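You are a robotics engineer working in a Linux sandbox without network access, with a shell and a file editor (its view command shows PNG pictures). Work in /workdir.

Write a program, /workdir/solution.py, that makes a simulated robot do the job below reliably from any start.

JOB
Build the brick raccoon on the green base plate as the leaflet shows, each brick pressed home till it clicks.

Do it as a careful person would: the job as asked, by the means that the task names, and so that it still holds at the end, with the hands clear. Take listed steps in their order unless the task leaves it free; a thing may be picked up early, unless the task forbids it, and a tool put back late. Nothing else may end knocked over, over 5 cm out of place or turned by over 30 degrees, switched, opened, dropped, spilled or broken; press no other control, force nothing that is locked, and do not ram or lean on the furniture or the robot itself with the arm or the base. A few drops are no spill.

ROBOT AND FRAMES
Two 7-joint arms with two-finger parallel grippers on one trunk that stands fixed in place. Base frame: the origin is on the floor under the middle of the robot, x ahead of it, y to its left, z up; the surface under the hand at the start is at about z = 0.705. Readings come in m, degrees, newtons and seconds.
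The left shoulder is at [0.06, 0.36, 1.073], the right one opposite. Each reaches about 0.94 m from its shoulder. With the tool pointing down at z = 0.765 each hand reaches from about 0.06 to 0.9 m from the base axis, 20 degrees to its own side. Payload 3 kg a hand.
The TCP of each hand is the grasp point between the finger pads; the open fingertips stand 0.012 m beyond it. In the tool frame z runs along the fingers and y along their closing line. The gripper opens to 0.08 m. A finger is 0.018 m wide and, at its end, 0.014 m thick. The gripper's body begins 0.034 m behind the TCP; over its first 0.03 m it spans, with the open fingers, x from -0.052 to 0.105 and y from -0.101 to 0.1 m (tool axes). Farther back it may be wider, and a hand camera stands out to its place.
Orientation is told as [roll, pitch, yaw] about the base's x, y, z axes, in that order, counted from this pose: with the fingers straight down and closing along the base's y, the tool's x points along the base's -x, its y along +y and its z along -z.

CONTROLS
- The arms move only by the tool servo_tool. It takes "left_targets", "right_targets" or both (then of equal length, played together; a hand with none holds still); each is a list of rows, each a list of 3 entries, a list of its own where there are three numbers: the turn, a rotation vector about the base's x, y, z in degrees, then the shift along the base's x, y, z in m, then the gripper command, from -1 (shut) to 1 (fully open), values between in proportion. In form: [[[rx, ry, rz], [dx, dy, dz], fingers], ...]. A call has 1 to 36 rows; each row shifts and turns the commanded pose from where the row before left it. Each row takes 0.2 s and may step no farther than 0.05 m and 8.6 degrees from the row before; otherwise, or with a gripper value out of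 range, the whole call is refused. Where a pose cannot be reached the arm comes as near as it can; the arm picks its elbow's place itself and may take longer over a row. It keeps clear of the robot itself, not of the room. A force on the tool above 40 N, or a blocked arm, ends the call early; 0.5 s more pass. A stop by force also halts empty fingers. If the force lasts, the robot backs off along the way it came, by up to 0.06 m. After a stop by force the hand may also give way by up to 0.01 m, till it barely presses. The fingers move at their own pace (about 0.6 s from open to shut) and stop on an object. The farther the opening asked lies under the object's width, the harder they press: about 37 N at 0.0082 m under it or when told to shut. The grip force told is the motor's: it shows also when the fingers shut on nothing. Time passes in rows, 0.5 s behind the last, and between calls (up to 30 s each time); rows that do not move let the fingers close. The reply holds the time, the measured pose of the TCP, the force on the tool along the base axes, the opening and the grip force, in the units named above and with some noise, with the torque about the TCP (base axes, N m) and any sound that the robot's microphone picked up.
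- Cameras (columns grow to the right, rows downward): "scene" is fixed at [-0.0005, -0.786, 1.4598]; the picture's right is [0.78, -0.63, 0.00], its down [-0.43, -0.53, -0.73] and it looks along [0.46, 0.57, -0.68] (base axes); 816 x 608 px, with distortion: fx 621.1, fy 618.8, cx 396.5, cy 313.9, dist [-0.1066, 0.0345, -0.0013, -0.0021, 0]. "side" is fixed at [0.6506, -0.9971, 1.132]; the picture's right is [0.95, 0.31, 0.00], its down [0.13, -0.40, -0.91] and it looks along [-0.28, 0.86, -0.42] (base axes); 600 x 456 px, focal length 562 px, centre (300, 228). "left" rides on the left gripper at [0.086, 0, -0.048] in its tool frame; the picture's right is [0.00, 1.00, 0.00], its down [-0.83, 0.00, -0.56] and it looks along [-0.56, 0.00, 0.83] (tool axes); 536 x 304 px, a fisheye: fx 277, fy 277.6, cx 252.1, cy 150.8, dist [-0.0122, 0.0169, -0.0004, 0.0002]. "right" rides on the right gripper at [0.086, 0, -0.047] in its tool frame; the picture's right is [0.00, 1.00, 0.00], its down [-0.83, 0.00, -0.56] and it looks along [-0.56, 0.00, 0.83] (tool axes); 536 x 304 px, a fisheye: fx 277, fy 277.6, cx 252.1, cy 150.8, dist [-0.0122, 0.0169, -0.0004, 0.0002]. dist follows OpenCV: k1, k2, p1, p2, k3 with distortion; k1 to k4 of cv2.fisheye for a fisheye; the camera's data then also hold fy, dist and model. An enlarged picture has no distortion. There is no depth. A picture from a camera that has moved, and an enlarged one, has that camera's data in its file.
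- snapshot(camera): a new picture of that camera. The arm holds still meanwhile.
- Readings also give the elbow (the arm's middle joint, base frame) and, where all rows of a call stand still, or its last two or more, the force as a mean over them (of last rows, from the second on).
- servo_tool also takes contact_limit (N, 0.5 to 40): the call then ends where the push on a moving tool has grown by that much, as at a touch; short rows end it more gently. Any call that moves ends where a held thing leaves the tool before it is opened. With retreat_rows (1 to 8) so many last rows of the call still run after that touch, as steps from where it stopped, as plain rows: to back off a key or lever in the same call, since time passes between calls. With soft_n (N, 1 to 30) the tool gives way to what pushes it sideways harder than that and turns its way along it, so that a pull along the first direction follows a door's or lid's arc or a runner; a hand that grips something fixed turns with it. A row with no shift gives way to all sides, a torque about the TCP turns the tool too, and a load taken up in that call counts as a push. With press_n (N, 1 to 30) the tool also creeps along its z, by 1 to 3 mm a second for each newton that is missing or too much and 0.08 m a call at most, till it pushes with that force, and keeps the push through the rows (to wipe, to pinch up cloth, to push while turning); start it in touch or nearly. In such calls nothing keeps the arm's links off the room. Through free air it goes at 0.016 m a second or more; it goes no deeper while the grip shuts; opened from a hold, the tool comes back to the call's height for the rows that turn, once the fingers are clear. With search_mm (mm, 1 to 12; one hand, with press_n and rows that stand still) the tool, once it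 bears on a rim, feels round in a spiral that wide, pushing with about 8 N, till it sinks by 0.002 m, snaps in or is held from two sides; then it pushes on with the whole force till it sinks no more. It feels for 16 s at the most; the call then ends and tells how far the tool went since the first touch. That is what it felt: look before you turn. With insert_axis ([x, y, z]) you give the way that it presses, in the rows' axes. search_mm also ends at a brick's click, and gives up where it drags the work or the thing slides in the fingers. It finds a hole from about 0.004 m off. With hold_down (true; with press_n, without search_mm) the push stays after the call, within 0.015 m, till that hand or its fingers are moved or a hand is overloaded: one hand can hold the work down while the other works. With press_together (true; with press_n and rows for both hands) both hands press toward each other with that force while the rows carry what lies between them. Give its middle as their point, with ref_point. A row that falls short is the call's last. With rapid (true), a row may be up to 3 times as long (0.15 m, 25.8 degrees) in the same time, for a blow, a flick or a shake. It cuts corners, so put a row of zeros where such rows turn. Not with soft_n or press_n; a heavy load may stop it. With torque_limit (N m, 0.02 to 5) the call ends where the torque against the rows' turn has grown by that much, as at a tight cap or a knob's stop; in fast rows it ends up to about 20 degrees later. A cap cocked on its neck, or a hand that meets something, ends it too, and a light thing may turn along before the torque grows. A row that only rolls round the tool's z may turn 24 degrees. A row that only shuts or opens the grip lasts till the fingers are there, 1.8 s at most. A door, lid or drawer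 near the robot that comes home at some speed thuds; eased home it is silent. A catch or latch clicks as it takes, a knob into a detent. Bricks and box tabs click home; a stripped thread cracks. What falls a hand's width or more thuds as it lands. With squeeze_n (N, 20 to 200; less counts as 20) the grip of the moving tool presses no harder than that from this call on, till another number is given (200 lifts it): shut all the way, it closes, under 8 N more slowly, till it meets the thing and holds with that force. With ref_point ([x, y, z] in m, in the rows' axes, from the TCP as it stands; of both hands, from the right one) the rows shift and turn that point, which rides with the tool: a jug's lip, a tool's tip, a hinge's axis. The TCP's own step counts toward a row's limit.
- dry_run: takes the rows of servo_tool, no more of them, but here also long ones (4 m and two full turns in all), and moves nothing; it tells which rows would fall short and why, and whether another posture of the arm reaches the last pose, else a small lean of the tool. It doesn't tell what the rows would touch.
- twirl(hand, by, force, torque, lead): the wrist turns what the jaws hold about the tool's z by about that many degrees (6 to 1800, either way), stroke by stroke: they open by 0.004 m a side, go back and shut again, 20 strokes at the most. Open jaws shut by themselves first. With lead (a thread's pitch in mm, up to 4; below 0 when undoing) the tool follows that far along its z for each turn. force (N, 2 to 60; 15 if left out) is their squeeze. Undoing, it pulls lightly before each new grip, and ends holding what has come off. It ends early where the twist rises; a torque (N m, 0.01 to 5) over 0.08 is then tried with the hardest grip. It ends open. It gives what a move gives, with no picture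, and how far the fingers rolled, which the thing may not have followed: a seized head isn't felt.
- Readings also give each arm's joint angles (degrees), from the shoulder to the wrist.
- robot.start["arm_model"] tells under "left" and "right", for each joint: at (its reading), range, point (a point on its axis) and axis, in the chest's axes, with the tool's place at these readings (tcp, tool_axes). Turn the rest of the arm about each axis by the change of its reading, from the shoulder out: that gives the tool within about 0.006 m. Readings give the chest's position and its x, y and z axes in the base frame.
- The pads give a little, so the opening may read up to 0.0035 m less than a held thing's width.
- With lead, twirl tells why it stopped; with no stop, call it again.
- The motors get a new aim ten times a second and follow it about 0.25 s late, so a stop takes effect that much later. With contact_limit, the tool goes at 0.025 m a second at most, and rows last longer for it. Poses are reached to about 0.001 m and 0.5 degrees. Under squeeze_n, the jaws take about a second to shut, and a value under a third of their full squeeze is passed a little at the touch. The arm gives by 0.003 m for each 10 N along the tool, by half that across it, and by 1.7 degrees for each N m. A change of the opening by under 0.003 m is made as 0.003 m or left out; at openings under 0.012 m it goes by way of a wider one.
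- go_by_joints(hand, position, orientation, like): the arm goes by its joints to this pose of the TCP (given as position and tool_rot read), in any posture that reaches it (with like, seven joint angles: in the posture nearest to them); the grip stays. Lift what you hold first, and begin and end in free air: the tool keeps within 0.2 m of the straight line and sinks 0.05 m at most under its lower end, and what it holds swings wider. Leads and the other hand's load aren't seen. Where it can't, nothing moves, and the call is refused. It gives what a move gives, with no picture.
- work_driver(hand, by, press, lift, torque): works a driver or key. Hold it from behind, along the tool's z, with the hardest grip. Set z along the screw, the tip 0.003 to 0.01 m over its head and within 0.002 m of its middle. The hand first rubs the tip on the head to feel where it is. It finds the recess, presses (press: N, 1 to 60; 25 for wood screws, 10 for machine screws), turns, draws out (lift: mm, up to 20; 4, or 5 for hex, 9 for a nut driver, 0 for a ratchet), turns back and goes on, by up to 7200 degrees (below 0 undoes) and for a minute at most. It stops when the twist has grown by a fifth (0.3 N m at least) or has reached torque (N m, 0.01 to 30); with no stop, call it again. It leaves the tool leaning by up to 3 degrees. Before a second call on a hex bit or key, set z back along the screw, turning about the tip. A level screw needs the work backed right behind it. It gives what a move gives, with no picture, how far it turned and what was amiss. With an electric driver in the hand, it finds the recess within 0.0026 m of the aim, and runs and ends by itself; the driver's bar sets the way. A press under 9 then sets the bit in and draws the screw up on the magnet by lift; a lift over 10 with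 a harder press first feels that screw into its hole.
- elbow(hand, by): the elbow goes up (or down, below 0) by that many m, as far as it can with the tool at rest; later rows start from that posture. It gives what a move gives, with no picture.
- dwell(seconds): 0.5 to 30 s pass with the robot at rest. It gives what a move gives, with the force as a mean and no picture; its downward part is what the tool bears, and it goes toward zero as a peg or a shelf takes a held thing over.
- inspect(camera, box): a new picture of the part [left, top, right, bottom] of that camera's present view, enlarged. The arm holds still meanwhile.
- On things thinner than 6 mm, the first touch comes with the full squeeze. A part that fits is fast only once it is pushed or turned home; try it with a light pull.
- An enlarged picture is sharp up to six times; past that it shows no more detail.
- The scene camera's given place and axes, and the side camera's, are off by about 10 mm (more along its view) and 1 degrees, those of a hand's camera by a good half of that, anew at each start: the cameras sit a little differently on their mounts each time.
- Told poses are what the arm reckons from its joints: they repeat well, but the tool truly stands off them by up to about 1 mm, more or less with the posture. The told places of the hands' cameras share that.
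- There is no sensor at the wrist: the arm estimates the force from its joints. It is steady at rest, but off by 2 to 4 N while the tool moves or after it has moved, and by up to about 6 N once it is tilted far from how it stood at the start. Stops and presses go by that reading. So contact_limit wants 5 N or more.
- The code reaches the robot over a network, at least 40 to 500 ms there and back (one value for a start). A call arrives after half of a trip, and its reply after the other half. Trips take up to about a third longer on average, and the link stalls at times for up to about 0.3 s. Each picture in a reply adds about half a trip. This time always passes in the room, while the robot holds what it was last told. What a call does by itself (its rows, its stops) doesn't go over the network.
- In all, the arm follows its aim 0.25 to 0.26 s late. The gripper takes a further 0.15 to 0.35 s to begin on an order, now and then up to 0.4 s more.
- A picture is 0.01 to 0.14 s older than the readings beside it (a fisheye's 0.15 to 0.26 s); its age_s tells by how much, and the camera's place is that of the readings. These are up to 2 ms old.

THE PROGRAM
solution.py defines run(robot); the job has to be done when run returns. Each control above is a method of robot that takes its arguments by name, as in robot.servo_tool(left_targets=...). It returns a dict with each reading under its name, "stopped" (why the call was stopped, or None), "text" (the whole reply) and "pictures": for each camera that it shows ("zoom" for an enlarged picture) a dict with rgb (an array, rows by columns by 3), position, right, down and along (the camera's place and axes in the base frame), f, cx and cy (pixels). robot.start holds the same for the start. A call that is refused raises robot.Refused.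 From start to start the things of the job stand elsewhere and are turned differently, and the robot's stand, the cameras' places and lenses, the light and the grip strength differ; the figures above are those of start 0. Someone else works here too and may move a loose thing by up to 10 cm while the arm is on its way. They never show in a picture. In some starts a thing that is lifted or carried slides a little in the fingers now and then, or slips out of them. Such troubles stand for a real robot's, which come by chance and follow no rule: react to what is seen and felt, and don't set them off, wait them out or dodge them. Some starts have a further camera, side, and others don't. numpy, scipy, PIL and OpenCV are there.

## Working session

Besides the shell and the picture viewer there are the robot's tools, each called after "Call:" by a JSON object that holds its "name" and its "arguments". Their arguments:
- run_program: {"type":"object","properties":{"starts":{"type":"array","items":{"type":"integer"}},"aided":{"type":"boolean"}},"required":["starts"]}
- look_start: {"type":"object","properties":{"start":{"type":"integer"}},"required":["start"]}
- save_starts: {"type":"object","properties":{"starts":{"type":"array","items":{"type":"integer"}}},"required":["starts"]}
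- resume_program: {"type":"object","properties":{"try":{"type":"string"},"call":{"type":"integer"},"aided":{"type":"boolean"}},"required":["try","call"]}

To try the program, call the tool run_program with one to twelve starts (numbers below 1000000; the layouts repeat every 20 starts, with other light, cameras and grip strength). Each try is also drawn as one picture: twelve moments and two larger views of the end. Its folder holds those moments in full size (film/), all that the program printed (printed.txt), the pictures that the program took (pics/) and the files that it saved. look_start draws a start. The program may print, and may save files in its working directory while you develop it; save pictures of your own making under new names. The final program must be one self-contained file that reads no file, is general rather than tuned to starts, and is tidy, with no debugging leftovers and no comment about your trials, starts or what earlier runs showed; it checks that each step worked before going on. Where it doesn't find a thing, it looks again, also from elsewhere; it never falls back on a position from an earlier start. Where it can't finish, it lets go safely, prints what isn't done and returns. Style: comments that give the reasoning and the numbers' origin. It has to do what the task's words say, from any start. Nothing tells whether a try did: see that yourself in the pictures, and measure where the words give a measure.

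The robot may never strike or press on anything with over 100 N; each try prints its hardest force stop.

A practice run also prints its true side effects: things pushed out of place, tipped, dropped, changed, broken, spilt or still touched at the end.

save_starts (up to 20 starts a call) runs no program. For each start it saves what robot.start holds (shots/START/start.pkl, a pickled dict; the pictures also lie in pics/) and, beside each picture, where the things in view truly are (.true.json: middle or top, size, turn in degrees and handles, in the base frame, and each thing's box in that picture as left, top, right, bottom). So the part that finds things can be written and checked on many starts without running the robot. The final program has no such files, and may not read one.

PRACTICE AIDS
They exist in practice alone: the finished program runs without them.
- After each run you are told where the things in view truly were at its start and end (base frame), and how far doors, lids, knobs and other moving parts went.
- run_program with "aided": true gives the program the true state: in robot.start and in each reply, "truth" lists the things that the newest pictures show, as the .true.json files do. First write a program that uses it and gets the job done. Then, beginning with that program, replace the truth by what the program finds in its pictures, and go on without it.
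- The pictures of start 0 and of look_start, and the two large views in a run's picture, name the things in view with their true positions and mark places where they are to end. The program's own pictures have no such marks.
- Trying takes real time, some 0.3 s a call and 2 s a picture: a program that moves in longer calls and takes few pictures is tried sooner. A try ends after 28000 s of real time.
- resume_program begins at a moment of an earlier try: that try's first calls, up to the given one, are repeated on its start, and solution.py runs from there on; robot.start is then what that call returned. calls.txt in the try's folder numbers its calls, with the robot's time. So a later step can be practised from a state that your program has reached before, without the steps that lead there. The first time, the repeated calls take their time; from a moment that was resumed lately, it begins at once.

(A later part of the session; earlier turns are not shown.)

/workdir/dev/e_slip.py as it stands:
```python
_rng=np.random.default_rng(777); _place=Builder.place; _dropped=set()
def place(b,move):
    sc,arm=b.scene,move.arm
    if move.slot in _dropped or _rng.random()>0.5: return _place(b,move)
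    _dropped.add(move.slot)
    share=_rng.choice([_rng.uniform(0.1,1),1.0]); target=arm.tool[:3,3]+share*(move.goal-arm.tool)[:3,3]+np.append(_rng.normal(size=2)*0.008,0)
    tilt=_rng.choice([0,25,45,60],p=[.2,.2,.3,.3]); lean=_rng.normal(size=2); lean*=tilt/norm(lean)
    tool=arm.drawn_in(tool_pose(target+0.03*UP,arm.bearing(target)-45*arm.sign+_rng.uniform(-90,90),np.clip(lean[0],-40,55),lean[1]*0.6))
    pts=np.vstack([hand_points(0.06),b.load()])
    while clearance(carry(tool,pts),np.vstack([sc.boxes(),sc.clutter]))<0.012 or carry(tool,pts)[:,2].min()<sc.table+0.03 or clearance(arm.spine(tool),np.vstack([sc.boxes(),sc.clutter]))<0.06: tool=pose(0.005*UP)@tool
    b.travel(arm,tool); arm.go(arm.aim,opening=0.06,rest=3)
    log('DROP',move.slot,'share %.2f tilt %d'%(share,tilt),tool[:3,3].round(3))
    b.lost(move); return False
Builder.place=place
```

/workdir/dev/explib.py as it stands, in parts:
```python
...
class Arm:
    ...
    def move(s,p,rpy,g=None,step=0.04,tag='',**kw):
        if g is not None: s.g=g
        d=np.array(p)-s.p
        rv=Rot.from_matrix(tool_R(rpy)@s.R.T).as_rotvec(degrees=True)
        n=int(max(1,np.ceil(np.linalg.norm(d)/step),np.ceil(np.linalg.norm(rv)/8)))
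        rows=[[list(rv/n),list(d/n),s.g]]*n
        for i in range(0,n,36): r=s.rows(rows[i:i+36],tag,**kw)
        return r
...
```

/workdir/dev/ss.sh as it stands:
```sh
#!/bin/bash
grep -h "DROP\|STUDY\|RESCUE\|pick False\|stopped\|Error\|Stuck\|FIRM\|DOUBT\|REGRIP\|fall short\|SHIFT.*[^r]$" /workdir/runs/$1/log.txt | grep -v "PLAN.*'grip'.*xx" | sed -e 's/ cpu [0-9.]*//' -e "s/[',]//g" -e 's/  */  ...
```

```bash
cd /workdir; python - <<'E'
t=open('dev/e_slip.py').read()
t=t.replace("    sc,arm=b.scene,move.arm\n","    global _rng\n    sc,arm=b.scene,move.arm\n    _rng=_rng or np.random.default_rng(int(abs(sc.plate[0,3])*1e7))\n").replace("_rng=np.random.default_rng(777)","_rng=None").replace("p=[.2,.2,.3,.3]","p=[.3,.3,.3,.1]")
open('dev/e_slip.py','w').write(t)
E
cat src/*.py dev/dbg.py dev/e_slip.py > solution.py
```

```text
(no output)
```

Call:
{"name": "run_program", "arguments": {"starts": [202,203,206,209]}}

```text
start 202: the program ran to its end; ended at 606 s after 172 calls; force stops 0; side effects: none; picture: runs/038_start202/film.png
truly, at the start (base frame, m): green base plate middle [0.581, -0.023, 0.71], turned -100.0 degrees; black two-by-three brick middle [0.582, -0.302, 0.722], turned -177.0 degrees; black two-by-three brick middle [0.475, -0.088, 0.717], turned 176.0 degrees; grey two-by-two brick middle [0.529, 0.271, 0.722], turned 87.0 degrees; grey two-by-six brick middle [0.461, -0.214, 0.722], turned 89.0 degrees; black two-by-two brick middle [0.433, 0.484, 0.717], turned 154.0 degrees; grey two-by-two brick middle [0.413, 0.069, 0.717], turned 54.0 degrees; white two-by-two brick middle [0.455, -0.314, 0.722], turned 27.0 degrees; grey two-by-two brick middle [0.605, -0.192, 0.722], turned 39.0 degrees; grey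 two-by-two brick middle [0.388, -0.037, 0.717], turned 89.0 degrees; grey two-by-two sloped brick middle [0.579, 0.409, 0.722], turned -22.0 degrees; white two-by-two brick middle [0.527, 0.21, 0.722], turned 89.0 degrees; grey two-by-two sloped brick middle [0.476, -0.478, 0.717], turned -108.0 degrees; black two-by-two sloped brick middle [0.523, -0.309, 0.722], turned 94.0 degrees; white two-by-six brick middle [0.592, 0.241, 0.722], turned -89.0 degrees; black two-by-two brick middle [0.576, -0.42, 0.722], turned 0.0 degrees
truly, at the end (base frame, m): green base plate middle [0.582, -0.022, 0.71], turned -100.0 degrees; black two-by-three brick middle [0.564, -0.123, 0.728], turned -82.0 degrees; black two-by-three brick middle [0.582, 0.026, 0.723], turned -10.0 degrees; grey two-by-two brick middle [0.529, 0.271, 0.722], turned 87.0 degrees; grey two-by-six brick middle [0.461, -0.214, 0.722], turned 89.0 degrees; black two-by-two brick middle [0.433, 0.484, 0.717], turned 154.0 degrees; grey two-by-two brick middle [0.413, 0.069, 0.717], turned 54.0 degrees; white two-by-two brick middle [0.455, -0.314, 0.722], turned 27.0 degrees; grey two-by-two brick middle [0.605, -0.192, 0.722], turned 39.0 degrees; grey two-by-two brick middle [0.388, -0.037, 0.717], turned 89.0 degrees; grey two-by-two sloped brick middle [0.579, 0.409, 0.722], turned -22.0 degrees; white two-by-two brick middle [0.527, 0.21, 0.722], turned 89.0 degrees; grey two-by-two sloped brick middle [0.476, -0.478, 0.717], turned -108.0 degrees; black two-by-two sloped brick middle [0.523, -0.309, 0.722], turned 94.0 degrees; white two-by-six brick middle [0.592, 0.241, 0.722], turned -89.0 degrees; black two-by-two brick middle [0.576, -0.42, 0.722], turned 0.0 degrees
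Not finished: too many tries for step 2: black 2x3 at stud +1.
Not built: step 2: black 2x3 at stud +1.
Not built: step 2: grey 2x2 at stud +4.
Not built: step 3: grey 2x6 at stud -1.
Not built: step 3: black 2x2 at stud +4.
Not built: step 4: white 2x2 at stud -1.
Not built: step 4: grey 2x2 at stud -3.
Not built: step 4: grey 2x2 at stud +1.
Not built: step 4: grey 2x2 at stud +4.
Not built: step 5: white 2x2 at stud -1.
Not built: step 5: grey slope at stud -3.
Not built: step 5: grey slope at stud +1.
Not built: step 5: black slope at stud +4.
Not built: step 6: white 2x6 at stud -1.
Not built: step 7: grey 2x2 at stud -1.
Not built: step 7: black 2x2 at stud -3.
Not built: step 7: black 2x2 at stud +1.
Not built: step 8: grey 2x6 at stud -1.
Not built: step 9: black slope at stud -3.
Not built: step 9: black slope at stud +1.

start 203: the program ran to its end; ended at 1078 s after 477 calls; force stops 0; side effects: none; picture: runs/038_start203/film.png
truly, at the start (base frame, m): green base plate middle [0.691, -0.015, 0.71], turned -140.0 degrees; black two-by-three brick middle [0.66, -0.249, 0.722], turned 86.0 degrees; black two-by-three brick middle [0.536, -0.381, 0.722], turned 31.0 degrees; grey two-by-two brick middle [0.629, 0.271, 0.722], turned 87.0 degrees; grey two-by-six brick middle [0.541, -0.216, 0.722], turned 88.0 degrees; black two-by-two brick middle [0.713, 0.402, 0.722], turned -49.0 degrees; grey two-by-two brick middle [0.559, 0.405, 0.722], turned 12.0 degrees; white two-by-two brick middle [0.603, -0.4, 0.722], turned 83.0 degrees; grey two-by-two brick middle [0.593, -0.196, 0.722], turned -34.0 degrees; grey two-by-two brick middle [0.557, -0.001, 0.717], turned 51.0 degrees; grey two-by-two sloped brick middle [0.654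, 0.504, 0.717], turned -163.0 degrees; white two-by-two brick middle [0.527, 0.064, 0.717], turned 20.0 degrees; grey two-by-two sloped brick middle [0.656, -0.189, 0.722], turned -50.0 degrees; black two-by-two sloped brick middle [0.602, -0.312, 0.722], turned 93.0 degrees; white two-by-six brick middle [0.691, 0.241, 0.722], turned -89.0 degrees; black two-by-two brick middle [0.664, -0.388, 0.722], turned -110.0 degrees
truly, at the end (base frame, m): green base plate middle [0.697, -0.013, 0.71], turned -141.0 degrees; black two-by-three brick middle [0.729, 0.023, 0.723], turned 129.0 degrees; black two-by-three brick middle [0.68, -0.017, 0.723], turned 129.0 degrees; grey two-by-two brick middle [0.735, 0.017, 0.761], turned 39.0 degrees; grey two-by-six brick middle [0.71, -0.003, 0.742], turned -141.0 degrees; black two-by-two brick middle [0.713, 0.402, 0.722], turned -49.0 degrees; grey two-by-two brick middle [0.647, -0.053, 0.762], turned -51.0 degrees; white two-by-two brick middle [0.71, -0.003, 0.781], turned 39.0 degrees; grey two-by-two brick middle [0.685, -0.023, 0.762], turned -51.0 degrees; grey two-by-two brick middle [0.647, -0.053, 0.723], turned 39.0 degrees; grey two-by-two sloped brick middle [0.857, -0.035, 0.721], turned 171.0 degrees; white two-by-two brick middle [0.71, -0.003, 0.762], turned -141.0 degrees; grey two-by-two sloped brick middle [0.735, 0.017, 0.781], turned 39.0 degrees; black two-by-two sloped brick middle [0.602, -0.312, 0.722], turned 93.0 degrees; white two-by-six brick middle [0.691, 0.241, 0.722], turned -89.0 degrees; black two-by-two brick middle [0.647, -0.053, 0.742], turned -141.0 degrees
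Not finished: no brick within reach for step 5: grey slope at stud +1.
Not built: step 5: grey slope at stud +1.
Not built: step 5: black slope at stud +4.
Not built: step 6: white 2x6 at stud -1.
Not built: step 7: grey 2x2 at stud -1.
Not built: step 7: black 2x2 at stud -3.
Not built: step 7: black 2x2 at stud +1.
Not built: step 8: grey 2x6 at stud -1.
Not built: step 9: black slope at stud -3.
Not built: step 9: black slope at stud +1.

start 206: the program ran to its end; ended at 1709 s after 709 calls; force stops 0; side effects: coon on the floor; picture: runs/038_start206/film.png
truly, at the start (base frame, m): green base plate middle [0.512, 0.011, 0.71], turned -95.0 degrees; black two-by-three brick middle [0.54, -0.253, 0.722], turned -91.0 degrees; black two-by-three brick middle [0.414, -0.319, 0.722], turned 91.0 degrees; grey two-by-two brick middle [0.479, 0.271, 0.722], turned 87.0 degrees; grey two-by-six brick middle [0.411, -0.214, 0.722], turned 89.0 degrees; black two-by-two brick middle [0.547, 0.333, 0.722], turned -91.0 degrees; grey two-by-two brick middle [0.554, 0.508, 0.717], turned -92.0 degrees; white two-by-two brick middle [0.396, -0.106, 0.717], turned -4.0 degrees; grey two-by-two brick middle [0.547, -0.111, 0.717], turned -117.0 degrees; grey two-by-two brick middle [0.401, -0.018, 0.717], turned -20.0 degrees; grey two-by-two sloped brick middle [0.396, 0.518, 0.717], turned -77.0 degrees; white two-by-two brick middle [0.394, 0.04, 0.717], turned 109.0 degrees; grey two-by-two sloped brick middle [0.57, -0.39, 0.722], turned 23.0 degrees; black two-by-two sloped brick middle [0.513, -0.317, 0.722], turned 6.0 degrees; white two-by-six brick middle [0.542, 0.241, 0.722], turned -89.0 degrees; black two-by-two brick middle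 [0.476, -0.395, 0.722], turned -100.0 degrees
truly, at the end (base frame, m): green base plate middle [0.52, 0.009, 0.71], turned -93.0 degrees; black two-by-three brick middle [0.525, -0.04, 0.723], turned 177.0 degrees; black two-by-three brick middle [0.528, 0.024, 0.723], turned 177.0 degrees; grey two-by-two brick middle [0.517, -0.039, 0.762], turned 87.0 degrees; grey two-by-six brick middle [0.519, -0.007, 0.742], turned 87.0 degrees; black two-by-two brick middle [0.523, 0.072, 0.742], turned 177.0 degrees; grey two-by-two brick middle [0.521, 0.025, 0.762], turned 177.0 degrees; white two-by-two brick middle [0.519, -0.007, 0.781], turned 177.0 degrees; grey two-by-two brick middle [0.43, -0.097, 0.717], turned -72.0 degrees; grey two-by-two brick middle [0.523, 0.072, 0.723], turned 87.0 degrees; grey two-by-two sloped brick middle [0.313, -0.077, 0.012], turned 109.0 degrees; white two-by-two brick middle [0.519, -0.007, 0.761], turned -93.0 degrees; grey two-by-two sloped brick middle [0.518, -0.039, 0.781], turned -93.0 degrees; black two-by-two sloped brick middle [0.513, -0.317, 0.722], turned 6.0 degrees; white two-by-six brick middle [0.542, 0.241, 0.722], turned -89.0 degrees; black two-by-two brick middle [0.476, -0.395, 0.722], turned -100.0 degrees
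Not finished: no brick within reach for step 5: grey slope at stud +1.
Not built: step 5: grey slope at stud +1.
Not built: step 5: black slope at stud +4.
Not built: step 6: white 2x6 at stud -1.
Not built: step 7: grey 2x2 at stud -1.
Not built: step 7: black 2x2 at stud -3.
Not built: step 7: black 2x2 at stud +1.
Not built: step 8: grey 2x6 at stud -1.
Not built: step 9: black slope at stud -3.
Not built: step 9: black slope at stud +1.

start 209: the program ran to its end; ended at 1288 s after 499 calls; force stops 0; side effects: none; picture: runs/038_start209/film.png
truly, at the start (base frame, m): green base plate middle [0.679, 0.081, 0.71], turned -11.0 degrees; black two-by-three brick middle [0.74, -0.203, 0.722], turned -91.0 degrees; black two-by-three brick middle [0.688, -0.346, 0.722], turned -65.0 degrees; grey two-by-two brick middle [0.679, 0.321, 0.722], turned 87.0 degrees; grey two-by-six brick middle [0.719, -0.127, 0.722], turned 0.0 degrees; black two-by-two brick middle [0.677, 0.448, 0.722], turned -148.0 degrees; grey two-by-two brick middle [0.727, 0.542, 0.717], turned -76.0 degrees; white two-by-two brick middle [0.752, -0.348, 0.722], turned 123.0 degrees; grey two-by-two brick middle [0.604, -0.042, 0.717], turned 1.0 degrees; grey two-by-two brick middle [0.715, -0.043, 0.717], turned 46.0 degrees; grey two-by-two sloped brick middle [0.614, 0.451, 0.722], turned 90.0 degrees; white two-by-two brick middle [0.553, 0.041, 0.717], turned 106.0 degrees; grey two-by-two sloped brick middle [0.538, -0.296, 0.717], turned 90.0 degrees; black two-by-two sloped brick middle [0.693, -0.269, 0.722], turned 158.0 degrees; white two-by-six brick middle [0.743, 0.304, 0.722], turned 80.0 degrees; black two-by-two brick middle [0.547, -0.016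, 0.717], turned -90.0 degrees
truly, at the end (base frame, m): green base plate middle [0.681, 0.082, 0.71], turned -11.0 degrees; black two-by-three brick middle [0.73, 0.08, 0.723], turned 79.0 degrees; black two-by-three brick middle [0.667, 0.092, 0.723], turned -101.0 degrees; grey two-by-two brick middle [0.618, 0.094, 0.762], turned -101.0 degrees; grey two-by-six brick middle [0.719, -0.127, 0.722], turned 0.0 degrees; black two-by-two brick middle [0.677, 0.448, 0.722], turned -148.0 degrees; grey two-by-two brick middle [0.727, 0.542, 0.717], turned -76.0 degrees; white two-by-two brick middle [0.697, 0.078, 0.781], turned -11.0 degrees; grey two-by-two brick middle [0.728, 0.072, 0.762], turned 79.0 degrees; grey two-by-two brick middle [0.618, 0.094, 0.723], turned -11.0 degrees; grey two-by-two sloped brick middle [0.704, 0.159, 0.711], turned -40.0 degrees; white two-by-two brick middle [0.697, 0.078, 0.762], turned -11.0 degrees; grey two-by-two sloped brick middle [0.728, 0.072, 0.781], turned -11.0 degrees; black two-by-two sloped brick middle [0.693, -0.269, 0.722], turned 158.0 degrees; white two-by-six brick middle [0.743, 0.304, 0.722], turned 80.0 degrees; black two-by-two brick middle [0.618, 0.094, 0.742], turned -11.0 degrees
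Not finished: no brick within reach for step 5: grey slope at stud +1.
Not built: step 5: grey slope at stud +1.
Not built: step 5: black slope at stud +4.
Not built: step 6: white 2x6 at stud -1.
Not built: step 7: grey 2x2 at stud -1.
Not built: step 7: black 2x2 at stud -3.
Not built: step 7: black 2x2 at stud +1.
Not built: step 8: grey 2x6 at stud -1.
Not built: step 9: black slope at stud -3.
Not built: step 9: black slope at stud +1.
```

```bash
cd /workdir; sed -n '/DROP/,$p' runs/038_start202/log.txt | grep -v elbow | cut -c1-230 | head -16; for s in 203 206 209; do echo == $s; dev/ss.sh 038_start$s 140 | grep -v "STUDY.*stands" | sed -e 's/missing \[\]//' | awk '/STUDY.*\[\] missing/{n++; if(n>2) next} /DROP/{n=0} /RESCUE None/{m++; if(m>2) next} {print}' | tail -12; done
```

```text
[80 167s] DROP step 2: black 2x3 at stud +1 share 0.62 tilt 0 [ 0.58  -0.128  0.758]
[82 170s]   track {} ('q 0.84', '(0.5813 -0.0219 0.7049 y-100.0)', 'tilt', [0.04, -0.01], 'last 0.70') cpu 0.9
[82 170s]   notice [('black', '2x2', 0.81, 0.32), ('black', '2x3', 0.81, 0.25), ('grey', '2x6', 0.79, 0.77), ('grey', '2x2', 0.79, 0.65), ('grey', '2x2', 0.75, 0.72)] patches 2 missing [] cpu 6.5
[82 170s] SEARCH done, missing []
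[82 170s] LOST handled
[82 170s] PLAN step 2: black 2x3 at stud +1 -> ('right', 'black', '2x3', '(0.5649 -0.1208 0.7051 y98.2)', 'grip', [0.0, 0.0, 27.8], 'open 41', 'cost 3.0', 'SHIFT (0.4763 -0.0969 0.7050 y98.2)') cpu 0.2
[84 183s]   notice [] patches 1 missing [] cpu 1.3
[86 189s]   track {} ('q 0.84', '(0.5816 -0.0221 0.7046 y-100.0)', 'tilt', [0.01, 0.01], 'last 0.68') cpu 0.7
[86 189s]   notice [('grey', '2x6', 0.8, 0.75), ('black', '2x3', 0.8, 0.23), ('black', '2x2', 0.79, 0.3), ('grey', '2x2', 0.75, 0.65), ('grey', '2x2', 0.74, 0.7)] patches 3 missing [] cpu 6.9
[86 189s] SEARCH done, missing []
[86 189s] PLAN step 2: black 2x3 at stud +1 -> ('right', 'black', '2x3', '(0.5656 -0.1212 0.7051 y99.3)', 'grip', [5.0, 0.0, 27.8], 'open 41', 'cost 3.6', 'SHIFT (0.4766 -0.0971 0.7050 y99.3)') cpu 0.2
[88 202s]   notice [] patches 1 missing [] cpu 1.3
[90 208s]   track {} ('q 0.85', '(0.5816 -0.0218 0.7048 y-100.0)', 'tilt', [0.04, 0.0], 'last 0.71') cpu 0.8
[90 208s]   notice [('grey', '2x6', 0.82, 0.76), ('black', '2x2', 0.82, 0.31), ('black', '2x3', 0.8, 0.25), ('grey', '2x2', 0.76, 0.65), ('grey', '2x2', 0.76, 0.71)] patches 3 missing [] cpu 6.9
[90 208s] SEARCH done, missing []
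[90 208s] PLAN step 2: black 2x3 at stud +1 -> ('right', 'black', '2x3', '(0.5655 -0.1209 0.7051 y99.3)', 'grip', [5.0, 0.0, 27.8], 'open 41', 'cost 3.6', 'SHIFT (0.4766 -0.0968 0.7050 y99.3)') cpu 0.2
== 203
[186 381s] DROP step 3: black 2x2 at stud +4 share 1.00 tilt 0 [ 0.662 -0.049 0.786]
[196 406s] STUDY [ 0.713 -0.112 0.719] [(black 2x2 0.84 [0.7126 -0.1106 0.7177] down [-0.01 0.0 1.0] STRAY)] 
[196 406s] RESCUE (right w32/41 p-20 r-0 tw59 p50 r0 tw-78 down [-0.0 -0.94 0.34] [0.515 -0.059 0.727] cost 30.9)
[212 450s] STUDY [ 0.506 -0.059 0.721] [(black 2x2 0.78 [0.513 -0.0574 0.7204] down [0.0 -1.0 -0.01] STRAY)] 
[212 450s] RESCUE (right w32/41 p49 r-0 tw100 p-25 r0 tw-78 down [-0.0 -0.26 -0.97] [0.52 -0.059 0.709] cost 7.3)
[343 708s] DROP step 5: white 2x2 at stud -1 share 0.42 tilt 45 [ 0.634 -0.235 0.776]
[375 771s] DROP step 5: grey slope at stud -3 share 1.00 tilt 45 [0.74 0.008 0.829]
[385 796s] STUDY [0.736 0.018 0.785] [] missing [(grey slope)]
[396 827s] STUDY [ 0.757 -0.017 0.728] [] missing [(grey slope)]
[452 995s] STUDY [ 0.846 -0.044 0.719] [(grey slope 0.69 [0.8603 -0.0357 0.7201] down [-1.0 0.01 -0.01] STRAY)] 
[452 995s] RESCUE None
[455 1006s] RESCUE None
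== 206
[201 404s] STUDY [0.514 0.009 0.766] [(white 2x2 0.83 [0.5226 -0.0027 0.7635] down [0.0 -0.01 -1.0] STRAY)] 
[201 404s] RESCUE (right w32/41 p1 r-0 tw53 p0 r0 tw-96 down [-0.0 -0.0 -1.0] [0.379 0.039 0.706] cost 3.0)
[306 604s] DROP step 5: white 2x2 at stud -1 share 0.24 tilt 45 [ 0.426 -0.101 0.765]
[316 641s] STUDY [ 0.483 -0.125 0.719] [(white 2x2 0.74 [0.4771 -0.1223 0.7207] down [-0.0 -1.0 -0.01] STRAY)] 
[316 641s] RESCUE (right w32/41 p-9 r-0 tw29 p55 r0 tw-30 down [-0.0 -0.42 -0.91] [0.376 -0.043 0.712] cost 10.0)
[323 662s] servo right 2 {contact_limit: 8} pos [0.3802 -0.0359 0.7397] F [0.6 -3.1 -0.8] w 0.0311 stopped in row 2 (right hand): the force 
[366 740s] DROP step 5: grey slope at stud -3 share 1.00 tilt 25 [ 0.522 -0.043 0.829]
[376 767s] STUDY [ 0.517 -0.042 0.785] [] missing [(grey slope)]
[387 796s] STUDY [ 0.558 -0.039 0.728] [] missing [(grey slope)]
[695 1650s] STUDY [ 0.558 -0.039 0.728] [(grey slope 0.74 [0.5209 -0.0093 0.723] down [0.73 0.49 -0.47] STRAY)] 
[695 1650s] RESCUE None
[697 1663s] RESCUE None
== 209
[176 491s] RESCUE (right w32/41 p-0 r-0 tw-111 p0 r0 tw-74 down [0.0 -0.0 -1.0] [0.679 -0.023 0.705] cost 4.5)
[181 513s] servo right 2 {contact_limit: 8} pos [0.6799 -0.0235 0.7252] F [2.4 0.8 -0.3] w 0.0309 stopped in row 2 (right hand): the force o
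[276 713s] DROP step 4: grey 2x2 at stud -3 share 1.00 tilt 0 [0.724 0.061 0.805]
[286 746s] STUDY [ 0.711 -0.024 0.719] [(grey 2x2 0.77 [0.7097 -0.0221 0.7208] down [-0.0 -1.0 -0.0] STRAY)] 
[286 746s] RESCUE (right w32/41 p-10 r-0 tw5 p50 r0 tw105 down [-0.0 -0.5 -0.87] [0.64 -0.023 0.713] cost 9.9)
[351 912s] DROP step 4: grey 2x2 at stud +4 share 0.13 tilt 60 [0.613 0.295 0.762]
[361 945s] STUDY [0.621 0.292 0.724] [(grey 2x2 0.77 [0.6184 0.297 0.7258] down [-1.0 -0.0 -0.01] STRAY)] 
[361 945s] RESCUE (left w32/41 p49 r-0 tw60 p-25 r0 tw52 down [-0.26 -0.0 -0.97] [0.651 0.292 0.714] cost 7.8)
[433 1115s] DROP step 5: grey slope at stud -3 share 0.69 tilt 45 [0.684 0.192 0.787]
[445 1155s] STUDY [0.702 0.16 0.724] [(grey slope 0.79 [0.7049 0.158 0.713] down [0.65 -0.0 0.76] STRAY)] 
[445 1155s] RESCUE None
[449 1168s] RESCUE None
```

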